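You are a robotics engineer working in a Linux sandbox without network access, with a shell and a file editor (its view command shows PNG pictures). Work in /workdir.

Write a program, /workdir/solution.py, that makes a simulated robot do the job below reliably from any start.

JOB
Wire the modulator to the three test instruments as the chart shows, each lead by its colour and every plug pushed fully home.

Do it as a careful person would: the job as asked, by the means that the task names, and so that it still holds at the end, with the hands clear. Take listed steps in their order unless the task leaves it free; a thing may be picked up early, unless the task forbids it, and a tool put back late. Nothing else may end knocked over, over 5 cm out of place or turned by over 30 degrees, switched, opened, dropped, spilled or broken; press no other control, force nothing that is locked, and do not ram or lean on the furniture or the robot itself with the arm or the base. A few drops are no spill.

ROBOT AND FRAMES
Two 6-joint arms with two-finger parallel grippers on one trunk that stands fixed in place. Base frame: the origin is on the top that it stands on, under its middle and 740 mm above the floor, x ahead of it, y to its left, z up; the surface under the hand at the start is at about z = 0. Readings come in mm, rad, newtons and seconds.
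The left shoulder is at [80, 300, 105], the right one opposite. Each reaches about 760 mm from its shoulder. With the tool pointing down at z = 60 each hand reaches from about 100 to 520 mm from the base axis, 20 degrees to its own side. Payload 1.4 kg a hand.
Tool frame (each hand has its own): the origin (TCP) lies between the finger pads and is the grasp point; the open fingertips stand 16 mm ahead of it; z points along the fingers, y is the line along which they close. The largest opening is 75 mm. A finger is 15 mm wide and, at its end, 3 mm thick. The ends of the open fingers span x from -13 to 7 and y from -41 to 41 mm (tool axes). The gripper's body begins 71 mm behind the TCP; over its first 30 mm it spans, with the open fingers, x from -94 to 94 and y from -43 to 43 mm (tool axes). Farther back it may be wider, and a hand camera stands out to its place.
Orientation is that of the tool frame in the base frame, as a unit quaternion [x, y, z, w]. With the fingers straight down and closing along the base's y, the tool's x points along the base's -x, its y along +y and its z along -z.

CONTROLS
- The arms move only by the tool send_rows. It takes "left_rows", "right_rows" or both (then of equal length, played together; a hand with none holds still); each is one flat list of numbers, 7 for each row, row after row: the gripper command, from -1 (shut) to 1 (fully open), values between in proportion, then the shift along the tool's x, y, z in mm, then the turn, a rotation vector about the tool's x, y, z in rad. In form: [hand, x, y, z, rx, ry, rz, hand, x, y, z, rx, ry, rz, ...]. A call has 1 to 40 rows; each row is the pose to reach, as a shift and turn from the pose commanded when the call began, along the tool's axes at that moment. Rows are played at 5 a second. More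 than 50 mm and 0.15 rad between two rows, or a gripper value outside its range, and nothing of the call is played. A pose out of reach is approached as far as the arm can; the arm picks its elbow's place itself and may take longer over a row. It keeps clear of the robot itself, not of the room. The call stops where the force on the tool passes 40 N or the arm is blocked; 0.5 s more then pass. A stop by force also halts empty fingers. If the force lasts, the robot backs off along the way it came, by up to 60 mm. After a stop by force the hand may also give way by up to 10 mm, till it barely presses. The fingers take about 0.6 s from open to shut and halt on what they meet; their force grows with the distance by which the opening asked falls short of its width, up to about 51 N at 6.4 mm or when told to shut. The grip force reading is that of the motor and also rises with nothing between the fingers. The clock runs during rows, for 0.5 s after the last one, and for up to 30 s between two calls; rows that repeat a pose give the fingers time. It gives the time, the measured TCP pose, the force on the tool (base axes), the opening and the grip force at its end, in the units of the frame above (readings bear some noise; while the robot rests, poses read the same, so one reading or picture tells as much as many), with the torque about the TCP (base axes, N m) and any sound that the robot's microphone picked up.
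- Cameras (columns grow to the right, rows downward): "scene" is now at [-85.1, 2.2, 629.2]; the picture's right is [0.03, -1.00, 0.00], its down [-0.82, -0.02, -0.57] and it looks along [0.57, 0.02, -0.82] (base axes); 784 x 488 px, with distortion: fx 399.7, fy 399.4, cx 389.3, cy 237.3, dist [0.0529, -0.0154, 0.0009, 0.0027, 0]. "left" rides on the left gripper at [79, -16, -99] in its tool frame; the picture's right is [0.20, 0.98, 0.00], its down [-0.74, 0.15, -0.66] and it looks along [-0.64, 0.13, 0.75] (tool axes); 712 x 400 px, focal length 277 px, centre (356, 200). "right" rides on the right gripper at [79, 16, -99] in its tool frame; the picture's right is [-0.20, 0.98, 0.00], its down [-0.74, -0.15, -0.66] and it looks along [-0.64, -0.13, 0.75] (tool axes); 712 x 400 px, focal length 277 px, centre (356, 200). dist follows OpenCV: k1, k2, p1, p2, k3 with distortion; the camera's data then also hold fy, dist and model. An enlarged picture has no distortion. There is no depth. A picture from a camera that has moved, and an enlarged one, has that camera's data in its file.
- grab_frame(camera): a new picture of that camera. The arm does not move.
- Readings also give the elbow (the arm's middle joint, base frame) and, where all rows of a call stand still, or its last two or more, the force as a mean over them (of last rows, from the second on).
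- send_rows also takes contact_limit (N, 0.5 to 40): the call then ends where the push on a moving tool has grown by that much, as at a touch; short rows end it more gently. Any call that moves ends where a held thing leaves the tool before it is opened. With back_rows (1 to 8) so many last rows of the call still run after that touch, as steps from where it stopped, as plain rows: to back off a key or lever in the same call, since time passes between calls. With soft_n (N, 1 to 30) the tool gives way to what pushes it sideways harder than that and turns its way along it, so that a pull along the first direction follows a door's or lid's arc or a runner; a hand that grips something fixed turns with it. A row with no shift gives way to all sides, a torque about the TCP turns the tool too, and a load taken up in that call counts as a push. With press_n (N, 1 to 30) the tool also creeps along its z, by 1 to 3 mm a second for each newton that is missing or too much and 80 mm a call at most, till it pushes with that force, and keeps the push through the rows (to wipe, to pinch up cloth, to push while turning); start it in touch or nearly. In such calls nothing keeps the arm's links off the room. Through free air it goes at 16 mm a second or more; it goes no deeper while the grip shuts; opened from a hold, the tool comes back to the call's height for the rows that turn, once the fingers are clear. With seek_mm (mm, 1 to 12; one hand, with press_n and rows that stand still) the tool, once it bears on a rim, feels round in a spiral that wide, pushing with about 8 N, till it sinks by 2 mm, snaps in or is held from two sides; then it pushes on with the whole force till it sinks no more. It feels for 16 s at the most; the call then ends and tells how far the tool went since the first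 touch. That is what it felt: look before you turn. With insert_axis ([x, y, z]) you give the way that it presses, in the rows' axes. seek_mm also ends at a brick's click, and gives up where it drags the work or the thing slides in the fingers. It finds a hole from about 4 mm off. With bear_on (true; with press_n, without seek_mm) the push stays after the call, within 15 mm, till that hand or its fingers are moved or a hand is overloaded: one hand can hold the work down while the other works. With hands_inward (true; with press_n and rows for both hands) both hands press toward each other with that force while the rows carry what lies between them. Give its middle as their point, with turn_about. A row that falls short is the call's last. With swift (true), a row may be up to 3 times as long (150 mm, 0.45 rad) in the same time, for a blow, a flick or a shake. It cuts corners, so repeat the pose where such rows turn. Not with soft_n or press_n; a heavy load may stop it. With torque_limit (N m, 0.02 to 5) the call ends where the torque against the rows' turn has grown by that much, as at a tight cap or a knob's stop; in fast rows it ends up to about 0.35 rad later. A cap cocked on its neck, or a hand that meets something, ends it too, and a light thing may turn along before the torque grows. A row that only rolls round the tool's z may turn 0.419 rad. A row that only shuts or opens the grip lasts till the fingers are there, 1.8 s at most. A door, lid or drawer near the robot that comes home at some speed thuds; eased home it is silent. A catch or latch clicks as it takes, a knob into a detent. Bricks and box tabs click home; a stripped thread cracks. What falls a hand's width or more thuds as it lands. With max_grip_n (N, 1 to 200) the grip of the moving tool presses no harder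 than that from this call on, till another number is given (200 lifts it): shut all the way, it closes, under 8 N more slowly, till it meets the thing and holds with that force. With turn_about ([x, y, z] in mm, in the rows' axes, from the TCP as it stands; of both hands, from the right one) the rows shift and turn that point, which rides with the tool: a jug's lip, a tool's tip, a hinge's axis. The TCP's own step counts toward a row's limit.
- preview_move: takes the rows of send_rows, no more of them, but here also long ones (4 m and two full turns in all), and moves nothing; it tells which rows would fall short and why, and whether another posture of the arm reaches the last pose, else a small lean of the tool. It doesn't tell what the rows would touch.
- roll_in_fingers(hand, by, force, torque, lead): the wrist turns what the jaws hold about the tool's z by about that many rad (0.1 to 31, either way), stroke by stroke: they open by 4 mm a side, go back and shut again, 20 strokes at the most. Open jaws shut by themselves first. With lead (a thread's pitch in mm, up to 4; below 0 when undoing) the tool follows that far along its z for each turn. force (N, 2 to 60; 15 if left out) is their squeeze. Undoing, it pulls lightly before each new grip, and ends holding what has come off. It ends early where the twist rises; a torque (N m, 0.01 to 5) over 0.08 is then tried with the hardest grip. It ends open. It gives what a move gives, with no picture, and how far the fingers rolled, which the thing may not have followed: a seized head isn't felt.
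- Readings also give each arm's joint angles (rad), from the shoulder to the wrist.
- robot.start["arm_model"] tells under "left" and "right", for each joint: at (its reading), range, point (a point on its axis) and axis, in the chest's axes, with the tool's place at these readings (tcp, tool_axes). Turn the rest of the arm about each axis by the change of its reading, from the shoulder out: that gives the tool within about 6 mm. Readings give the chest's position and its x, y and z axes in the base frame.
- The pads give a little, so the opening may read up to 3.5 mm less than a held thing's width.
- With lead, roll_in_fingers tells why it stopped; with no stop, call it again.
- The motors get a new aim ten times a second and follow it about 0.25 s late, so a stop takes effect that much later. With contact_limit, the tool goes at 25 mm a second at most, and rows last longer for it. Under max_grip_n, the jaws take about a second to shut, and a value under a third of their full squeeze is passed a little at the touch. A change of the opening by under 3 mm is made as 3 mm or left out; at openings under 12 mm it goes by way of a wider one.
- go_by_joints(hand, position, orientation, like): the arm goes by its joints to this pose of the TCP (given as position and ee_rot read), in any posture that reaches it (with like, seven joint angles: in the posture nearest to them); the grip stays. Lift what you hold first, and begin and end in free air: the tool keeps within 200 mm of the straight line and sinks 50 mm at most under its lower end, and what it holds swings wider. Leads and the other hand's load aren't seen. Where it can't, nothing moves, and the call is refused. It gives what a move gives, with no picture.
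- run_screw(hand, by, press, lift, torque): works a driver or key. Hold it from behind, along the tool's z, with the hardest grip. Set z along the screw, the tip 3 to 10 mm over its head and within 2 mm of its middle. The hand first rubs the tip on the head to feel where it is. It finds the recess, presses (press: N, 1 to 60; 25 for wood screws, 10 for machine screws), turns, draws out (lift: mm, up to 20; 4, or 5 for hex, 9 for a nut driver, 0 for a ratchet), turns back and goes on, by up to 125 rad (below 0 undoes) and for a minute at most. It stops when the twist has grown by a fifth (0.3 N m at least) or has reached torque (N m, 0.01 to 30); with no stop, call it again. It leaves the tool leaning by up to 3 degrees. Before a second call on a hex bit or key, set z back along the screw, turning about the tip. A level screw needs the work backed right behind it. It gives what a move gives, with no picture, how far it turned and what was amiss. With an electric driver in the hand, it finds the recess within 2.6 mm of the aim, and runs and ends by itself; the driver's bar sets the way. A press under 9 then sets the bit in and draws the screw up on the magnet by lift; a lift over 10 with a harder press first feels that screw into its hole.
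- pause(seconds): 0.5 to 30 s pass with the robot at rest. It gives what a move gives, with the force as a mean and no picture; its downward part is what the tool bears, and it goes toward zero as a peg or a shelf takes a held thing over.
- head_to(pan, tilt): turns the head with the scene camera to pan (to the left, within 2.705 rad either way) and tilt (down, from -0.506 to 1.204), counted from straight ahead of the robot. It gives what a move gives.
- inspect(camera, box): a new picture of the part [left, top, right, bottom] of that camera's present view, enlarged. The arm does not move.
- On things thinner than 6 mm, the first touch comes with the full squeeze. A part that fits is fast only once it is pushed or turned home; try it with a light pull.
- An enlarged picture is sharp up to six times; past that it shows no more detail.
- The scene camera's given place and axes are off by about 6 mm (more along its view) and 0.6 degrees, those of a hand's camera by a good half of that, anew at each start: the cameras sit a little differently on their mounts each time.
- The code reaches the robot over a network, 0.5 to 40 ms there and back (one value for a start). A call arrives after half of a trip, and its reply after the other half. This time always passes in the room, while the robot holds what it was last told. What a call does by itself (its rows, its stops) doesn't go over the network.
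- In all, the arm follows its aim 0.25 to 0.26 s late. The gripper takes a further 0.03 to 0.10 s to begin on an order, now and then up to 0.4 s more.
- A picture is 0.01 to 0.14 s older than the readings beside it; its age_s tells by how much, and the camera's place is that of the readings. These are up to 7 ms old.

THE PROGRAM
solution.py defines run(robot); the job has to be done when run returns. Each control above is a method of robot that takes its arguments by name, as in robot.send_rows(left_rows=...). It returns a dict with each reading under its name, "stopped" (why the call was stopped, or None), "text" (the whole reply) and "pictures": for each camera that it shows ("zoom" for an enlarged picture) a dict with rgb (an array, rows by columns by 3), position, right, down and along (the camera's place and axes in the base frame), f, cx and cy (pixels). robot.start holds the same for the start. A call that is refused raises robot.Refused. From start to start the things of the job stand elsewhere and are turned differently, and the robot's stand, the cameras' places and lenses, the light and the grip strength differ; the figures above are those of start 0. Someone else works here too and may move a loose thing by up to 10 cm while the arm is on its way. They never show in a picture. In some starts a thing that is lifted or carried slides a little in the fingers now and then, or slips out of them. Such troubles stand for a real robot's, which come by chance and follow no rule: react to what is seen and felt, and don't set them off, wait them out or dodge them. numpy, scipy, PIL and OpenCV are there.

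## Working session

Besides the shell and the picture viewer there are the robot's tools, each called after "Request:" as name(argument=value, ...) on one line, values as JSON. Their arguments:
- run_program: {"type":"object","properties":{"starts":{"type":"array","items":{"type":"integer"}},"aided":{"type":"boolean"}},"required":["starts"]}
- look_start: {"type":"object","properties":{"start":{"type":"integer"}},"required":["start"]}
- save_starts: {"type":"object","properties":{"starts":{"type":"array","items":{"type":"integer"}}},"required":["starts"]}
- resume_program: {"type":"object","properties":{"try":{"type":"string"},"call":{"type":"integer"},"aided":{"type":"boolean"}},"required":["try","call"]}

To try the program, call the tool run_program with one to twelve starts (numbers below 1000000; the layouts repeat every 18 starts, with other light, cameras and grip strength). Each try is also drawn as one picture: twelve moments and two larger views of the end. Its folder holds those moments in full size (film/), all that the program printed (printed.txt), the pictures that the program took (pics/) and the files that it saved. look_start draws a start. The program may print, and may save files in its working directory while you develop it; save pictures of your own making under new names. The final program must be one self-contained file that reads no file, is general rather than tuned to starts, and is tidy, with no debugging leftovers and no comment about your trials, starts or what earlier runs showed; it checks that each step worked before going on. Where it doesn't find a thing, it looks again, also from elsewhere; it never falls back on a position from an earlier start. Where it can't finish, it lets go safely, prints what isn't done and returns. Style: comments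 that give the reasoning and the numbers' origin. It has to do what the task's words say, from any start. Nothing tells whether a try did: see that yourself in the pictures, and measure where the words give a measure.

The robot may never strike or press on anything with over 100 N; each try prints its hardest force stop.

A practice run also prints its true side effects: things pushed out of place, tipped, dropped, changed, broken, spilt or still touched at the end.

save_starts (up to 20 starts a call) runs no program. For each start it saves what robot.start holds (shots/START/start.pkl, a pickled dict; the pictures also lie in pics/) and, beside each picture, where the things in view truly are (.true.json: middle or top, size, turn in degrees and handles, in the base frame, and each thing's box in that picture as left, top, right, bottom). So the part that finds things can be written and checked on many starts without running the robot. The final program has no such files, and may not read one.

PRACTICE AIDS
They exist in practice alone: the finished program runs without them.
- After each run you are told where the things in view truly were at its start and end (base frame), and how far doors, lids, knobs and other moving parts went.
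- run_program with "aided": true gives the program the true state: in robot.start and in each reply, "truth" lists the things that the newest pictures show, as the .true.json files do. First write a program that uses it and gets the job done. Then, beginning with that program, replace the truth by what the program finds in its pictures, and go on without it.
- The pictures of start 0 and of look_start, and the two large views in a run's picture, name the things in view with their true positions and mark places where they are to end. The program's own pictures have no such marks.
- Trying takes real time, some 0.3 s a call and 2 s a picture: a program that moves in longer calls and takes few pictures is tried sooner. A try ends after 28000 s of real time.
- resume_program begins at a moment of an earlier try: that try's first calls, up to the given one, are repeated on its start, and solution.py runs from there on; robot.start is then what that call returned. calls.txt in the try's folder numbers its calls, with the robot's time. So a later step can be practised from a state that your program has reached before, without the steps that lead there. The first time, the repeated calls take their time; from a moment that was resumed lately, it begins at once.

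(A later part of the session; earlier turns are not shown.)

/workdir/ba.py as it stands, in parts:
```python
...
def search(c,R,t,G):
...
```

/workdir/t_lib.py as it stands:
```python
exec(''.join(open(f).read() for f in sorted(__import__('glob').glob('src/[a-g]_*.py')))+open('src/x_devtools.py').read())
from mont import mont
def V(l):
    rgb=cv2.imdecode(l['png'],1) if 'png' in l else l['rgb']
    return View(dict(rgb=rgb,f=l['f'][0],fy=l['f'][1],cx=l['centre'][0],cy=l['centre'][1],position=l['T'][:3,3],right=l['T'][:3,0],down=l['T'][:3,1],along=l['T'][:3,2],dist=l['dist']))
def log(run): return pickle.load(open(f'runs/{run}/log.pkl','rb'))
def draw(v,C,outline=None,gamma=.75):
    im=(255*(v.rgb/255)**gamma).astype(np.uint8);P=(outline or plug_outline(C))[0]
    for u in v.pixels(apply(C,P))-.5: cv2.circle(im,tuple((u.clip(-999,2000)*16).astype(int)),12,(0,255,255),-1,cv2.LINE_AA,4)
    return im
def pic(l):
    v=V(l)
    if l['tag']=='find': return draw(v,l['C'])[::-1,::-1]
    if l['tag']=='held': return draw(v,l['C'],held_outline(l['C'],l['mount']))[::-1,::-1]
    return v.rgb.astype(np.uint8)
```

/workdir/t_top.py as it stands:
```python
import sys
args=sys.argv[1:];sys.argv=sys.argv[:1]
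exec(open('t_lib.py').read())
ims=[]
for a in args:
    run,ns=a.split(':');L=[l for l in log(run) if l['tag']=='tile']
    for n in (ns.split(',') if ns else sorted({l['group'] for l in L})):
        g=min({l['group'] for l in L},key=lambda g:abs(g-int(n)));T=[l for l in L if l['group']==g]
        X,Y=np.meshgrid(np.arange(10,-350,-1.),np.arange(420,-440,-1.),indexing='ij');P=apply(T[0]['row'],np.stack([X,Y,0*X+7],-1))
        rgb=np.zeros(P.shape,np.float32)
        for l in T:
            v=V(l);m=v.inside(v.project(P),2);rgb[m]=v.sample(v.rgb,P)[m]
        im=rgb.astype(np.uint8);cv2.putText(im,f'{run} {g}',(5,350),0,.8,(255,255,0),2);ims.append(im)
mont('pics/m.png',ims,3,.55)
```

```bash
cd /workdir; cat > mv.sh <<'E'
#!/bin/bash
# one line per run: the moves
for r in "$@"; do echo -n "$r: "; grep "^== move\|^The .*: \|^Parking\|^Stopping\|INSERTED False\|SIGHT FAILED\|^While" runs/$r/out.txt | python3 -c "
import sys,re
o=[]
for l in sys.stdin:
    if l.startswith('=='):
        v=[float(x) for x in re.findall(r'-?\d+\.?\d*',l)];w=l.split()
        s=w[1][4:5]+w[2][0]+w[4][0].upper()+f'({v[1]:.0f},{v[2]:.0f},{v[6]:.0f})'
        s+=str(int(v[7])) if re.search(r'-> \d #',l) else f'>({v[7]:.0f},{v[8]:.0f},{v[12]:.0f})'
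        o.append(s+'#'+re.search(r'# (\d+)',l)[1])
    else: o.append('!'+' '.join(l.split())[:60 if l[0]!=' ' else 14]+'!')
print(*o)"; done
E
chmod +x mv.sh; ./mv.sh 025_start12 025_start9 025_start3 025_start4; python3 t_top.py 025_start4:40,60,80,100,150,200,250,300,350,400,450,500,550,600,650,700,750,800
```

```text
025_start12: TrR(290,-218,-54)>(218,-535,-84)#51 TbR(180,-258,-62)>(278,-496,-54)#82 wR(122,45,81)1#97 yR(310,67,66)3#154 yR(263,-390,-82)>(283,-276,-73)#203 yR(301,-316,-81)>(263,-276,-73)#225 yR(272,-311,-96)>(243,-276,-91)#259 yR(247,-303,-114)>(244,-226,-91)#289 wR(188,-260,-84)>(283,-276,-73)#323 wR(289,-271,-69)2#337 yR(242,-248,-128)>(164,-199,-91)#406 yL(162,-209,-141)0#420 !SIGHT FAILED [! rR(200,-67,79)4#461 bR(279,-485,-54)8#497 bR(187,-17,34)5#533 rR(226,-438,-78)7#568
025_start9: TrR(252,-163,-68)>(208,-442,-80)#71 TbR(183,-227,-71)>(188,-442,-71)#109 yL(315,162,60)0#124 wR(106,-148,-69)>(169,-156,-54)#178 TwR(170,-155,-53)>(268,-342,-49)#227 wR(272,-342,-53)>(268,-257,-72)#251 wR(274,-256,-53)>(289,-207,-54)#281 wL(290,-207,-38)>(189,-206,-54)#302 wR(195,-203,-48)>(289,-207,-54)#338 wL(293,-206,-53)>(268,-257,-72)#359 wR(277,-251,-71)>(188,-256,-90)#392 wR(192,-255,-90)>(268,-257,-72)#425 wR(272,-254,-70)>(188,-256,-90)#458 wR(192,-254,-90)>(268,-257,-72)#491 wR(274,-254,-68)>(188,-256,-90)#524 wR(192,-253,-90)>(268,-257,-72)#557 wR(274,-254,-68)>(188,-256,-90)#590 wR(192,-252,-90)>(268,-257,-72)#623 wR(275,-254,-68)>(188,-256,-90)#656 wR(192,-254,-88)>(268,-257,-72)#689 wR(274,-254,-68)>(188,-256,-90)#722 wR(192,-256,-90)>(268,-257,-72)#755 wR(272,-254,-68)>(188,-256,-90)#788 wR(192,-255,-90)>(268,-257,-72)#821 wR(273,-254,-68)>(188,-256,-90)#854 wR(192,-254,-89)>(268,-257,-72)#887 wR(274,-254,-68)>(188,-256,-90)#920 wR(192,-254,-89)>(268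,-257,-72)#953 wR(273,-254,-68)>(188,-256,-90)#986 wR(192,-253,-90)>(268,-257,-72)#1019 wR(272,-255,-68)>(188,-256,-90)#1052 wR(192,-253,-89)>(268,-257,-72)#1085
025_start3: TbR(250,-290,-64)>(288,-519,-64)#59 TrR(385,-271,-48)>(328,-519,-82)#76 wR(396,-216,-64)>(289,-229,-72)#94 yR(397,102,71)>(370,146,72)#115 yR(390,-322,-80)>(368,-354,-54)#135 yR(377,102,82)>(350,146,72)#166 yR(367,-321,-82)>(209,-253,-108)#196 yL(360,154,82)>(270,171,90)#229 yL(275,170,92)>(230,172,108)#258 yL(211,-249,-113)3#273 wL(321,233,75)>(350,196,72)#334 wL(358,192,71)1#349 wR(294,-247,-55)2#387 yR(223,191,104)>(290,196,18)#434 yL(300,194,26)0#448 rR(348,-50,73)4#489 bR(245,-52,78)5#525 bR(276,-470,-77)8#561 rR(322,-438,-70)7#600
025_start4: TrR(344,-349,-78)>(308,-484,-80)#59 TbR(222,-217,-74)>(208,-483,-76)#91 yL(363,259,71)0#106 wL(182,312,63)>(231,252,54)#160 wL(234,256,53)1#178 wL(112,-156,-90)2#224 !INSERTED False! CyL(311,-66,-75)>(270,16,-65)#291 CyL(282,-29,-63)>(250,37,-62)#311 TrR(300,-400,-72)>(288,-464,-72)#334 CyL(235,15,-44)>(190,77,-52)#353 CyL(140,204,-125)>(192,277,-123)#371 CyR(156,196,-73)>(191,257,-102)#391 CyL(172,227,-80)>(191,257,-107)#407 yR(167,149,-76)>(231,102,-54)#438 yL(232,100,-54)3#452 TrR(265,-292,-66)>(288,-384,-60)#509 TrR(290,-384,-60)>(308,-464,-58)#532 CbR(225,-218,81)>(208,-323,81)#549 rR(248,-4,73)4#570 TbL(246,-123,63)>(272,276,70)#625 bL(272,282,71)>(211,252,72)#655 bR(248,-196,-78)>(209,-198,-90)#688 bL(208,260,82)>(171,252,90)#719 bR(204,-202,-90)>(169,-248,-90)#749 bR(176,220,77)5#764 rR(289,-387,-72)7#797 bR(168,-297,-42)>(229,-273,-36)#846 bR(225,-272,-31)>(288,-299,-18)#871 bR(283,-297,-18)8#885
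```

View /workdir/pics/m.png

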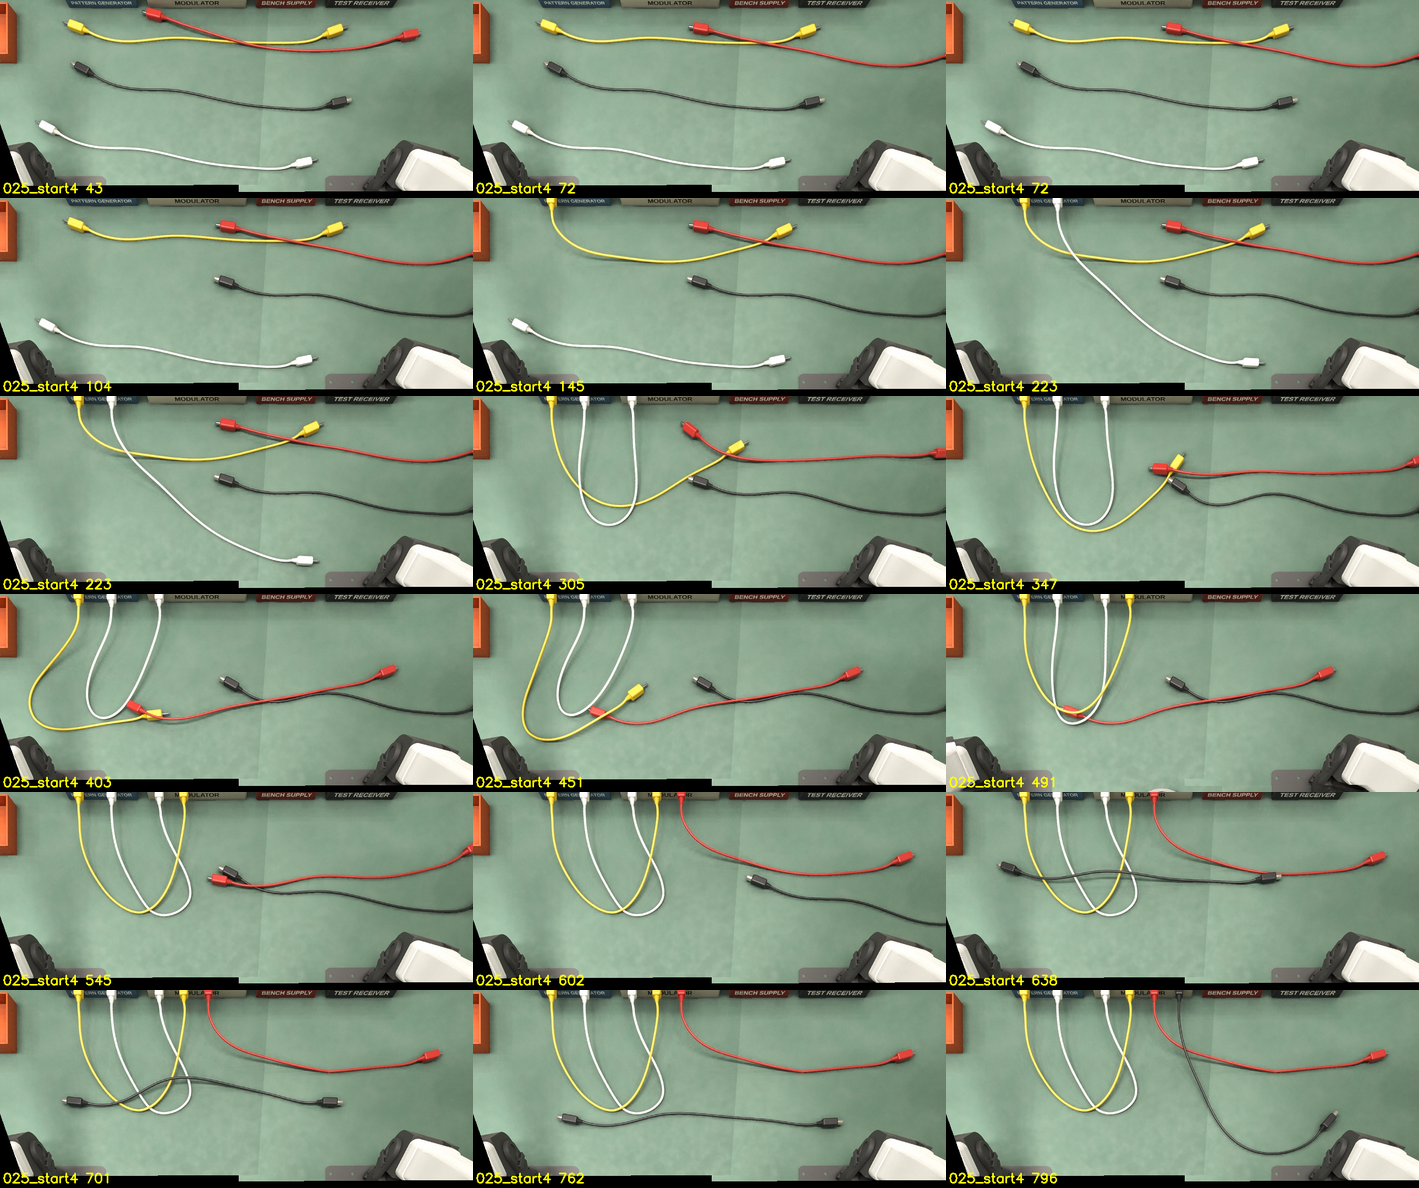

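```bash
cd /workdir && ls && wc -l src/*.py && cat src/f_job.py
```

```text
ba.pkl
ba.py
ba2.py
brief.sh
build.sh
cal.py
dev.py
ed.py
fing.py
kin.py
mont.py
mv.sh
pics
runs
see.py
shots
sights.pkl
solution.py
src
src_024
start0
t_all.py
t_c2.py
t_chk.py
t_col.py
t_e.py
t_find.py
t_find2.py
t_h.py
t_held.py
t_ins.py
t_k.py
t_lib.py
t_mesh.py
t_p2.py
t_p3.py
t_p4.py
t_p5.py
t_p6.py
t_p7.py
t_plan.py
t_plug.py
t_q.py
t_row.py
t_rows.py
t_s.py
t_s2.py
t_s3.py
t_s4.py
t_s5.py
t_sur.py
t_sur2.py
t_top.py
t_y.py
views.pkl
   210 src/a_base.py
   112 src/b_row.py
    61 src/c_plug.py
   249 src/d_arm.py
    95 src/e_insert.py
   224 src/e_survey.py
   582 src/f_job.py
    37 src/x_common.py
    55 src/x_dev.py
    58 src/x_dev2.py
    27 src/x_devtools.py
    52 src/x_exp1.py
    25 src/x_exp2.py
    13 src/x_exp3.py
    22 src/x_exp4.py
    57 src/x_exp5.py
    13 src/x_exp6.py
    10 src/z_run.py
  1902 total


# ---------------------------------------------------------------- the job

def grasp_pose(lean, flip, x, z):
    """The tool in a plug's frame, with the fingertips' middle at x and their lowest corner at z."""
    return flat_pose(x, 0, z + FINGER_REAR * np.sin(lean), flip) @ pose(R=leaning(lean)) @ pose((0, 0, -FINGER_END))


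def plug_box(k):
    """What a plug in socket k takes up, with its stiff sleeve: near, far, right, left, height."""
    return -45, 0, SOCKET_Y[k] - 8, SOCKET_Y[k] + 8, SOCKET_Z + 8


# For plugging in. The fingers are broad plates: upright they would meet the cases' top edges before
# the plug is home, and leaning much more the hand's camera would meet the mat.
GRASP = grasp_pose(np.radians(40), 0, -19.7, -6.6)
# For laying a plug elsewhere. The tips stay 3 to 5 mm up, above most of a cord that lies beside it.
SHIFTING_GRASPS = [grasp_pose(lean, flip, x, z) for x, z in ((-14, -4), (-9, -2), (-19, -2))
                   for lean in (0.25, 0, 0.6) for flip in (0, np.pi)]
# For pulling a plug out by its cord, which is then treated like a plug's body lying at the same place.
CORD_GRASPS = [grasp_pose(lean, flip, -BODY_LENGTH / 2, -BODY_HALF) for lean in (0.15, 0.5) for flip in (0, np.pi)]
HOVER = 55.0            # the highest place from which the hand's camera still sees the plug
# The held plug is measured here (socket frame): nose down, so that bare mat lies behind its outline.
CHECKPOINT = pose((-70, 0, -8), turn((0, 0.55, 0)))
RELEASE_OPENING = 26.0  # lets go of the 14 mm body and stays clear of the next plug, 42 mm away
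MIN_SLACK = 0.1         # rad: covers the joints' zero errors and sag
MIN_CLEARANCE = 4.0     # what the head's pictures may be off by, against the instruments
CLEAR = 0.45            # open plugs score over 0.6 in a survey, other things under 0.4
MAX_MOVES = 32

Plug = namedtuple("Plug", "colour pose clarity")
# To a socket or to a spot; the thing taken may be a piece of cord, and the aim may be to draw another plug along.
Move = namedtuple("Move", "plug hand grasp socket spot by_cord draws", defaults=(None, None, False, False))
# A plug (None if it is not seen) and its lead's other loose one; without a move to a socket, it is to be laid elsewhere.
Option = namedtuple("Option", "colour plug partner move draws", defaults=(None, False))


class Job:
    def __init__(self, robot):
        self.robot, self.readings = robot, dict(robot.start)
        self.hands = left, right = [Hand(robot, name, self.readings) for name in ("left", "right")]
        left.other, right.other = right, left
        self.scene = None       # the scene camera's whole picture
        self.row = None
        self.wiring = None      # colour: its two sockets
        self.serves = {}        # socket: the hands that can push a plug into it
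        self.plugged = {}       # socket: colour
        self.made = []          # all moves so far
        self.failures = []      # the moves that came to nothing
        self.seen_close = []    # the plugs' poses as the hands' cameras found them

    # ------------------------------------------------------------ getting one's bearings

    def socket(self, k):
        return self.row @ pose((0, SOCKET_Y[k], SOCKET_Z))

    def park(self, hand):
        """High and drawn back, where the arm hides least of the mat."""
        T = flat_pose(290, hand.side * 360, 370, hand.side * 0.28) @ pose(R=leaning(1.1))
        try:
            hand.travel(T, step=45)
        except Setback as setback:
            print(f"Parking the {hand.name} hand: {setback}")
            hand.swing_to(T)

    def turn_head(self, pan, tilt):
        self.readings.update(self.robot.head_to(pan=pan, tilt=tilt))
        self.scene = View(self.robot.grab_frame(camera="scene")["pictures"]["scene"])

    def enlarge(self, points):
        """A scene picture of these points of the row frame."""
        box = self.scene.box_round(self.scene.project(apply(self.row, points)))
        return View(self.robot.inspect(camera="scene", box=box)["pictures"]["zoom"])

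    def sight(self, hand):
        """Find the tool's true pose from the instruments' fronts in its camera."""
        view = hand.look()
        found = track_row(view, inv(view.T) @ self.row, apply(inv(self.row), hand.tool()[:3, 3]))
        if found is not None:
            hand.sighted(self.row @ inv(found) @ inv(hand.mount))
        return found is not None

    def calibrate(self, hand):
        """The camera's place from the fingertips against the mat, then the joints' errors from the row."""
        for y in (190, 130, 70):
            hand.travel(flat_pose(min(self.row[0, 3] - 125, 300), hand.side * y, 130, -hand.side * 0.3) @ pose(R=leaning(0.1)))
            mount, share = fit_mount(hand.look(apply(hand.tool(), (5, 0, 8)), 32), hand.mount, FULL_OPENING)
            if share > 0.45:
                hand.mount = mount
                break
        for y, yaw in ((170, 0), (60, -0.3), (-40, 0.4), (120, 0.2), (0, 0)):
            T = self.row @ flat_pose(-100, hand.side * y, 80, hand.side * yaw) @ pose(R=leaning(0.6))
            if len(hand.sightings) < 3 and hand.reaches(T):
                hand.go(T)
                self.sight(hand)
        if not hand.sightings:
            raise Setback(f"the {hand.name} camera does not find the instruments")

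    def prepare(self):
        for hand in self.hands:
            self.park(hand)
        for pan, tilt in ((0, 0.95), (0.2, 0.85), (-0.2, 0.85), (0, 0.75)):
            self.turn_head(pan, tilt)
            self.row = locate_row(self.scene)
            if self.row is not None:
                self.wiring = read_chart(self.enlarge(chart_plane(*grid((-260, 260), (80, 240)).T)), self.row)
            if self.wiring:
                break
        else:
            raise Setback("the instruments and their chart are not to be seen")
        for hand in self.hands:
            self.calibrate(hand)
            self.park(hand)
        for k in sum(self.wiring.values(), ()):
            self.serves[k] = [hand for hand in self.hands if self.can_serve(hand, k)]

    def surveys(self):
        """Looks at the mat: from the head, also at its edges if a plug is missing, and at last with the hands."""
        def survey(views, looking=None):
            return Survey(self.row, views, sum((hand.spheres(hand is not looking) for hand in self.hands), [(np.zeros(3), 65)]))

        (near, right), (far, left) = AREA
        views = [self.enlarge(grid((90 - self.row[0, 3], far), sides, (0,))) for sides in ((-470, -30), (-50, 390))]
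        seen = survey(views)
        if any(sum(clarity > CLEAR for clarity, _ in seen.plugs(colour)) < len(self.open_sockets(colour)) for colour in COLOURS):
            self.turn_head(0, 1.15)
            seen = survey([self.enlarge(grid((near, far), (y - 240, y + 240), (0,))) for y in (right + 240, left - 240)] + views)
            self.turn_head(0, 0.95)
        yield seen
        for hand in self.hands:
            # From over the middle, towards the foot of the other arm.
            T = flat_pose(240, hand.side * 30, 170, -hand.side * 1.9) @ pose(R=leaning(0))
            if hand.reaches(T):
                hand.travel(T)
                seen = survey([hand.look()], hand)
                self.park(hand)
                yield seen

    # ------------------------------------------------------------ planning

    def clearance(self, T, opening=30.0, load=np.zeros((0, 3)), boxes=None):
        """How far the hand at T, and these points that it carries, keep off what stands on the bench."""
        if boxes is None:
            boxes = [(0, CASE_DEPTH, right, left, top) for left, right, top in CASES] + BESIDE + [plug_box(k) for k in self.plugged]
        x0, x1, y0, y1, top = np.array(boxes).T
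        x, y, z = apply(inv(self.row) @ T, np.r_[hand_points(opening), load]).T[..., None]
        return np.max([x0 - x, x - x1, y0 - y, y - y1, z - top], 0).min()

    def ease(self, hand, G):
        """How well a hand can come down to a grasp G: the joints' slack, or -1."""
        q = hand.chain.solve(G) if self.clearance(G) > MIN_CLEARANCE else None
        return -1.0 if q is None else min(hand.chain.slack(q), hand.chain.slack(hand.chain.solve(shifted(G, (0, 0, HOVER)), q)))

    def comes_down(self, hand, G):
        """Whether the robot's own body leaves room for a grasp that may turn out 8 mm from G."""
        return hand.reaches(shifted(G, (0, 0, HOVER)), G, *(shifted(G, d) for d in grid((-8, 8), (-8, 8), (0,))))

    def can_serve(self, hand, k):
        S, chain = self.socket(k), hand.chain
        poses = [S @ P @ GRASP for P in (CHECKPOINT, pose((-45, 0, 0)), np.eye(4))]
        postures = [chain.solve(T) for T in poses]
        if postures[-1] is not None:
            postures.append(chain.wound_up(postures[-1], MAX_PUSH * S[:3, 0], S[:3, 3]))
        return min(map(chain.slack, postures)) > MIN_SLACK and hand.reaches(*poses)

    def open_sockets(self, colour):
        return [k for k in self.wiring[colour] if k not in self.plugged]

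    def failed(self, plug, by_cord=False):
        """The moves that came to nothing with this plug where it lies now."""
        return [move for move in self.failures
                if move.plug.colour == plug.colour and move.by_cord == by_cord and gap(move.plug.pose @ MIDDLE, plug.pose @ MIDDLE)[0] < 25]

    def refined(self, P):
        """A plug that has been seen from close by, and still lies there, is known better from that."""
        return next((Q for Q in self.seen_close[::-1] if gap(P @ MIDDLE, Q @ MIDDLE)[0] < 10 and gap(P, Q)[1] < 0.15), P)

    def loose_plugs(self, survey):
        plugs = []
        for colour in COLOURS:
            found = [Plug(colour, self.refined(P), clarity) for clarity, P in survey.plugs(colour)]
            # More clear plugs on the mat than open sockets: one has come out again.
            taken = [(survey.cord_at(colour, k), k) for k in self.wiring[colour] if k in self.plugged]
            if sum(plug.clarity > 0.65 for plug in found) > 2 - len(taken) and taken and min(taken)[0] < 0.2:
                del self.plugged[min(taken)[1]]
            found = [plug for plug in found if len(self.failed(plug)) < (5 if plug.clarity > CLEAR else 1)]
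            plugs += found[:len(self.open_sockets(colour))]
        return plugs

    def direct_moves(self, plug, partner):
        """The ways to take a plug from where it lies to a socket, each with its merit."""
        sockets, failed = self.open_sockets(plug.colour), self.failed(plug)
        if sum(move.socket is not None for move in failed) >= 2:
            return
        for hand in self.hands:
            ease = self.ease(hand, plug.pose @ GRASP)
            for k in sockets:
                if ease > MIN_SLACK and hand in self.serves[k]:
                    # The ends keep their sides, so that the lead is not twisted. The nearer hand is the more exact.
                    lies_left = plug.pose[1, 3] > partner.pose[1, 3] if partner else np.sin(heading(plug.pose)) > 0
                    twisted = len(sockets) == 2 and lies_left != (k == min(sockets))
                    reach = np.linalg.norm(plug.pose[:2, 3] - hand.chain.points[0, :2])
                    merit = min(ease, 0.4) - 0.9 * twisted - reach / 1500 - 0.5 * sum(move.hand is hand for move in failed)
                    # The end that leaves the less slack goes first; slack cord bulges out over other leads.
                    if partner:
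                        merit -= max(0, gap(plug.pose, partner.pose)[0] - gap(self.socket(k), partner.pose)[0]) / 150
                    yield merit, Move(plug, hand, GRASP, socket=k)

    def flat(self, T):
        """Place and heading in the row frame, each as x + iy."""
        T = inv(self.row) @ T
        return complex(*T[:2, 3]), np.exp(1j * heading(T))

    def lying(self, place, way):
        return self.row @ flat_pose(place.real, place.imag, BODY_HALF, np.angle(way)) @ inv(MIDDLE)

    def other_end(self, colour, partner):
        """The pose of a lead's other plug, or None, and whether it is plugged in."""
        fixed = [self.socket(k) for k in self.wiring[colour] if k in self.plugged]
        return fixed[0] if fixed else partner and partner.pose, bool(fixed)

    def spots(self, survey, plug, partner):
        """Bare places from which the plug could go straight to a socket, those that ask least of the cord first."""
        sockets = self.open_sockets(plug.colour)
        x, y, yaw = grid(range(-290, -60, 20), range(-275, 276, 25), np.radians(range(-162, 163, 18))).T
        places, ways, (place, way) = x + 1j * y, np.exp(1j * yaw), self.flat(plug.pose @ MIDDLE)
        # The cord is springy: a plug best stays where it is laid if it is swung round the lead's other end.
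        other, fixed = self.other_end(plug.colour, partner)
        anchor = place - CORD_LENGTH * way if other is None else self.flat(other @ pose((-45, 0, 0)))[0]
        chords, chord = places - anchor, place - anchor
        room = survey.at(survey.room, on_mat(places[:, None] + ways[:, None] * (-16, 0, 19), BODY_HALF)).min(1)
        costs = (np.abs(places - place) / 130 + 1.5 * np.abs(np.angle(ways * chord / (way * chords + 1e-9)))
                 + np.maximum(0, abs(chord) - np.abs(chords)) / 100 + np.maximum(0, 28 - room) / 5)
        allowed = (np.abs(places - place) > 35) & (x + self.row[0, 3] > 150)
        if fixed:
            allowed &= np.abs(chords) < max(CORD_LENGTH - 50, abs(chord))
        # The cord may still turn the plug when it is let go; where it has done so before, more is allowed for.
        again = any(move.spot is not None and gap(move.spot @ MIDDLE, plug.pose @ MIDDLE)[0] < 25 for move in self.made)
        turns = np.array([0, -0.3, 0.3]) * (2 if again else 1)
        for i in np.flatnonzero(allowed)[np.argsort(costs[allowed])][:1500]:
            spot = self.lying(places[i], ways[i])
            hands = [hand for hand in self.hands if any(hand in self.serves[k] for k in sockets) and all(
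                self.ease(hand, about_middle(spot, angles=(0, 0, turned)) @ GRASP) > 2 * MIN_SLACK for turned in turns)]
< truncated lines 320-402 >
...f.flat(piece.pose @ MIDDLE)
            # Links of 50 mm stand for the cord's stiffness.
            chains = towed(np.r_[place, cord[:max(0, i - 5):10][::-1], start], goals)
            ends, links, travel = chains[:, -1], np.exp(1j * np.angle(chains[:, 1] - goals)), np.abs(goals - place)
            ways = links if by_cord else 0.3 - links      # a plug is turned a little towards the fronts
            # Some 200 mm of cord is lifted and laid down again. What is behind the fingers is pushed ahead or folded up.
            behind = by_cord * (CORD_LENGTH - unseen - STEP * i + 26)
            lifted = np.linspace(goals - links * min(behind, 100), chains[:, :5][:, -1], 60)
            costs = (self.remoteness(ends) + 1.5 * np.maximum(0, ends.imag - self.border(colour))
                     + np.maximum(0, (pinned + 70 if pinned else 30) - np.abs(ends - start))
                     + 60 * survey.at(clutter, on_mat(ends, BODY_HALF)) + 80 * survey.at(clutter, on_mat(lifted, BODY_HALF)).max(0)
                     + 3 * np.maximum(0, 30 - survey.at(survey.open, on_mat(lifted[0], BODY_HALF)))
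                     + 0.15 * travel + 15 * np.abs(np.angle(ways / way)) + 0.3 * np.minimum(travel, behind)
                     + 20 * by_cord + 40 * len(self.failed(piece, by_cord)))
            if fixed:
                costs[np.abs(goals - self.flat(other @ pose((-45, 0, 0)))[0]) > CORD_LENGTH - unseen - STEP * i - 20] = np.inf
            order = [k for k in np.argsort(costs)[:25] if costs[k] < np.inf and abs(ends[k] - start) > 25]
            if order:
                choices.append((costs[order[0]], piece, [self.lying(goals[k], ways[k]) for k in order], by_cord))
        moves = (self.transfer(survey, *choice[1:]) for choice in sorted(choices, key=lambda choice: choice[0]))
        return next((move._replace(draws=True) for move in moves if move), None)

    def options(self, survey):
        """Each thing that could be done next, with its merit.

        The leads lie side by side across the mat, and a finished one hangs over them in a loop that reaches 215 mm
        from the fronts. So those for the right are first towed out of the way, and the sockets are then filled from
        left to right: no plug has to be fetched from under a loop, or carried back over one.
        """
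        plugs = self.loose_plugs(survey)
        # The loose plugs to which a plug in each open socket would bar the way.
        bars = {k: [plug for plug in plugs if self.clearance(plug.pose @ GRASP, boxes=[plug_box(k)]) < 10]
                for k in self.serves if k not in self.plugged}
        for colour in COLOURS:
            sockets, border = self.open_sockets(colour), self.border(colour)
            ends = ([plug for plug in plugs if plug.colour == colour] + [None, None])[:2]
            for plug, partner in (ends, ends[::-1])[:len(sockets)]:
                merit = -6.0 * (border < np.inf) - 3.0 * (len(sockets) == 1) + SOCKET_Y[sockets[0]] / 300
                cord, unseen = self.cord(survey, colour, plug, partner)
                if len(cord) > 4:
                    # A loose lead that lies on this one goes first, or it would be hooked.
                    merit -= 0.8 * any(self.open_sockets(other) for other in survey.lying_over(colour, cord))
                    towed_before = sum(move.draws and move.plug.colour == colour for move in self.made) > 1
                    if cord[0].imag > cord[-1].imag and any((cord.imag > border + 15) & (cord.real > -235)) and not towed_before:
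                        yield merit + 12, Option(colour, plug, partner, draws=True)
                    elif self.pinned(survey, colour, cord, unseen):
                        yield merit, Option(colour, plug, partner, draws=True)
                        merit -= 0.8
                if plug is None:
                    yield merit - 1.0, Option(colour, None, partner, draws=True)
                    continue
                # Plugs near the fronts go first, before a cord from a socket comes to lie on them.
                merit += (len(sockets) == 2) * self.flat(plug.pose)[0].real / 200
                merit -= 3 * max(0, 0.7 - plug.clarity) + 0.7 * len(self.failed(plug))
                crowded = 10 * max(0, survey.crowding(colour, plug.pose, apply(GRASP, (0, 0, FINGER_END))[0]) - 0.06)
                early = [k for k in sockets if any(other is not plug for other in bars[k])]
                direct = list(self.direct_moves(plug, partner))
                for more, move in direct:
                    yield merit + more - crowded - 4.0 * (move.socket in early), Option(colour, plug, partner, move)
                # A plug whose socket has to wait is shifted only if it is in the way itself.
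                waits = any(move.socket in early for _, move in direct) and not any(other is plug for barred in bars.values() for other in barred)
                yield merit - 1.4 - 4.0 * waits, Option(colour, plug, partner)

    def best_move(self, survey):
        for _, (colour, plug, partner, move, draws) in sorted(self.options(survey), key=lambda option: -option[0]):
            if move is None:
                move = not draws and self.transfer(survey, plug, self.spots(survey, plug, partner)) or self.pull(survey, colour, plug, partner)
            elif not self.comes_down(move.hand, plug.pose @ GRASP):
                continue
            elif len(self.open_sockets(colour)) == 2 and not (partner and next(self.holds(survey, partner), None)):
                # The other end is out of reach, and is more easily drawn out while this one is still loose.
                move = self.pull(survey, colour, partner, plug) or move
            if move:
                return move
        return None

    # ------------------------------------------------------------ picking up and putting down

    def find_plug(self, hand, colour, P, near):
        """The plug's pose from the hand's camera, looked for round P, and more widely if it is not there."""
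        for radius, reach, span, enough in ((22, 70, 0.05, 0.55), (30, 90, 0.3, 0.38)) if near else ((34, 80, 0.3, 0.5), (55, 140, 0.7, 0.45)):
            view = hand.look((P @ MIDDLE)[:3, 3], radius)
            C = inv(view.T) @ P
            if span < 0.1:
                guesses = [about_middle(C, (x, 0, 0), (0, pitch, yaw)) for x, pitch, yaw in grid((-5, 0, 5), *[(-span, 0, span)] * 2)]
            else:
                # A twisted cord may keep the body rolled on one of its edges.
                C = inv(view.T) @ laid_flat(P)
                guesses = [about_middle(C, angles=(roll, pitch, yaw)) for yaw in np.linspace(-span, span, 9 if span < 0.5 else 15)
                           for roll, pitch in ((0, -0.15), (0, 0), (0, 0.15), (-0.4, 0), (0.4, 0), (np.pi / 4, 0))]
            for found, share in fit_plug(view, guesses, C, (0.3, 0.1, 0.3, 10, 10, 4), reach):
                same = near and gap(found @ MIDDLE, C @ MIDDLE)[0] < 9
                if share > enough and abs((view.T @ found @ MIDDLE)[2, 3] - BODY_HALF) < 15 and (same or has_colour(view, found, colour)):
                    return view.T @ found
        raise Setback("the plug is not where it was seen")

    def is_held(self, move):
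        """The pads give: the 14 mm body reads about 12.8, or 14.3 over its edges, and the 5 mm cord 1.5 to 3."""
        least, most = (0.8, 7) if move.by_cord else (11.5, 15.5)
        return not move.hand.opening and least < move.hand.reading("grip_width") < most

    def straddle_cord(self, move):
        hand, G = move.hand, move.plug.pose @ move.grasp
        hand.opening = 36.0     # for the errors of the head's picture and of the arm together
        hand.travel(shifted(G, (0, 0, 30)))
        hand.nudge(shifted(G, (0, 0, 8)))
        hand.touch_down(G)
        return move.plug.pose

    def straddle_plug(self, move):
        """Set the fingers round the plug; returns where it lies."""
        (colour, P, _), hand, grasp = move[:3]
        hand.opening = 30.0
        hand.travel(shifted(P @ grasp, (0, 0, HOVER)))
        P = self.find_plug(hand, colour, P, near=False)
        if self.clearance(laid_flat(P) @ grasp, 23) < 1:
            self.seen_close.append(laid_flat(P))
            raise Setback("there is no room for the fingers")
        hand.nudge(shifted(laid_flat(P) @ grasp, (0, 0, 15)))
        P = laid_flat(self.find_plug(hand, colour, P, near=True))
        # A narrow opening, so that a cord beside the plug stays outside the fingers.
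        hand.opening = 23.0
        hand.nudge(shifted(P @ grasp, (0, 0, 5)))
        hand.nudge(P @ grasp)
        return P

    def pick(self, move):
        P = self.straddle_cord(move) if move.by_cord else self.straddle_plug(move)
        move.hand.grip(0.0)
        if not self.is_held(move):
            move.hand.grip(RELEASE_OPENING)
            raise Setback("the fingers did not close on it alone")
        return P

    def carry(self, move, goal):
        """As low as the way allows, so as not to strain the cord."""
        hand, load = move.hand, apply(inv(move.grasp), grid((-40, 0, PIN_LENGTH[move.plug.colour]), (0,), (-9, 7)))
        for height in (50 if move.by_cord else 70, 100, TRAVEL_HEIGHT + 10):
            if all(self.clearance(T, 14, load) > MIN_CLEARANCE for T in hand.route(hand.tool(), goal, height)):
                break
        # A plug that is drawn along may snag; 18 N is more than the joints' friction shows.
        hand.limits = {"contact_limit": 18} if move.draws else {}
        try:
            hand.travel(goal, height, step=22)
        finally:
            hand.limits = {}
        if not self.is_held(move):
            raise Setback("it has slipped")

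    def put_down(self, move, P):
        self.carry(move, shifted(P @ move.grasp, (0, 0, 12)))
        move.hand.nudge(shifted(P @ move.grasp, (0, 0, 4 if move.by_cord else 1)))
        move.hand.grip(RELEASE_OPENING)

    # ------------------------------------------------------------ plugging in

    def measure_held(self, hand):
        """The plug's pose in the tool frame, or None. The fingers fix its y and its yaw."""
        view = hand.look((hand.tool() @ inv(GRASP) @ MIDDLE)[:3, 3], 18)
        C, image = inv(GRASP @ hand.mount), against_mat(view)
        guesses = [about_middle(C, (x, 0, z), (roll, pitch, 0))
                   for x, z, roll, pitch in grid(range(-8, 9, 4), (-4, 0, 4), (0, np.pi / 4), np.linspace(-0.3, 0.3, 9))]
        for found, share in fit_plug(view, guesses, C, (0.5, 0.1, 0.005, 3, 0.1, 3), 35, lambda C: held_outline(C, hand.mount)):
            # A crease of the body or the gap between the fingers can pass for the outline. Only the true top
            # edge has the mat's hue above it and another below; the cases mirror that hue, but are much darker.
            D, outline = inv(C) @ found, held_outline(found, hand.mount)
            _, y, z = (outline[0] @ D[:3, :3].T).T
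            uv, inward = edge_frame(view, found, outline)
            above, below = (pixels_at(image, (uv + d * inward)[(z > 5) & (np.abs(y) < 5)]) for d in (-8, 12))
            edge = (np.ptp(above, axis=1) < 0.06) & (above[:, 1] > -0.8) & (np.ptp(below, axis=1) > 0.09)
            if share > 0.35 and edge.sum() > len(edge) / 2:
                # The pin is round, so only where it points counts.
                return inv(GRASP) @ pose(D[:3, 3], turn((0, -np.arcsin(D[2, 0]), 0)))
        return None

    def plug_in(self, move):
        hand, S = move.hand, self.socket(move.socket)
        held = inv(GRASP)
        self.carry(move, S @ CHECKPOINT @ GRASP)
        # A second and a third try aim a little off, in case the pin is not quite where it is measured.
        for attempt, aside in enumerate((0, 0.9, -0.9)):
            # A cord on the mat behind the plug spoils the picture; then it is taken from elsewhere.
            for step, (x, y) in enumerate(((0, 0), (-12, 12), (-12, -12))):
                if attempt or step:
                    hand.go(S @ pose((x, y, 0)) @ CHECKPOINT @ GRASP, step=20)
                measured = self.measure_held(hand)
                if measured is not None:
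                    held = measured
                    break
            if not self.is_held(move) or self.clearance(S @ inv(held), 14) < 1 or gap(GRASP @ held, np.eye(4))[1] > 0.33:
                raise Setback("the plug sits badly in the fingers")
            if Insertion(hand, S @ pose((0, 0, aside)), held, PIN_LENGTH[move.plug.colour], self.sight).run():
                self.plugged[move.socket] = move.plug.colour
                hand.grip(RELEASE_OPENING)
                hand.follow([hand.command @ pose((0, 0, -45))], step=15)
                return
        raise Setback("the plug does not go in")

    # ------------------------------------------------------------ the whole

    def withdraw(self, move, lay):
        """After a setback: back away from the fronts, and lay a held plug down where it was taken."""
        hand = move.hand
        try:
            ahead = apply(inv(self.row), hand.tool()[:3, 3])[0] + 75
            if lay is not None and ahead > 0:
                hand.follow([shifted(hand.command, -ahead * self.row[:3, 0])], step=10)
            if self.is_held(move):
                self.put_down(move, lay)
        except Setback as setback:
            print(f"While withdrawing: {setback}")
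        if not hand.opening:
            hand.grip(RELEASE_OPENING)

    def make(self, move):
        lay = None
        self.made.append(move)
        try:
            lay = self.pick(move)
            if move.socket is None:
                self.put_down(move, move.spot)
            else:
                self.plug_in(move)
        except Setback as setback:
            print(f"The {move.plug.colour} {'cord' if move.by_cord else 'plug'}: {setback}")
            self.failures.append(move)
            self.withdraw(move, lay)
        self.park(move.hand)

    def work(self):
        self.prepare()
        for _ in range(MAX_MOVES):
            move = None
            for survey in self.surveys():
                move = self.best_move(survey)
                if move or len(self.plugged) == len(self.serves):
                    break
            if not move:
                return
            self.make(move)

    def let_go(self):
        """Open both hands and take them out of the way, as far as that can be done."""
        for hand in self.hands:
            try:
                hand.grip(max(hand.opening, RELEASE_OPENING))
                self.park(hand)
            except Setback as setback:
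                print(f"The {hand.name} hand stays where it is: {setback}")

    def report(self):
        if not self.wiring:
            print("Not done: no lead is plugged in.")
        for colour in self.wiring or ():
            missing = [k + 1 for k in self.open_sockets(colour)]
            print(f"Not done: no {colour} plug in socket {missing}, counted from the left." if missing else f"The {colour} lead is in.")
```

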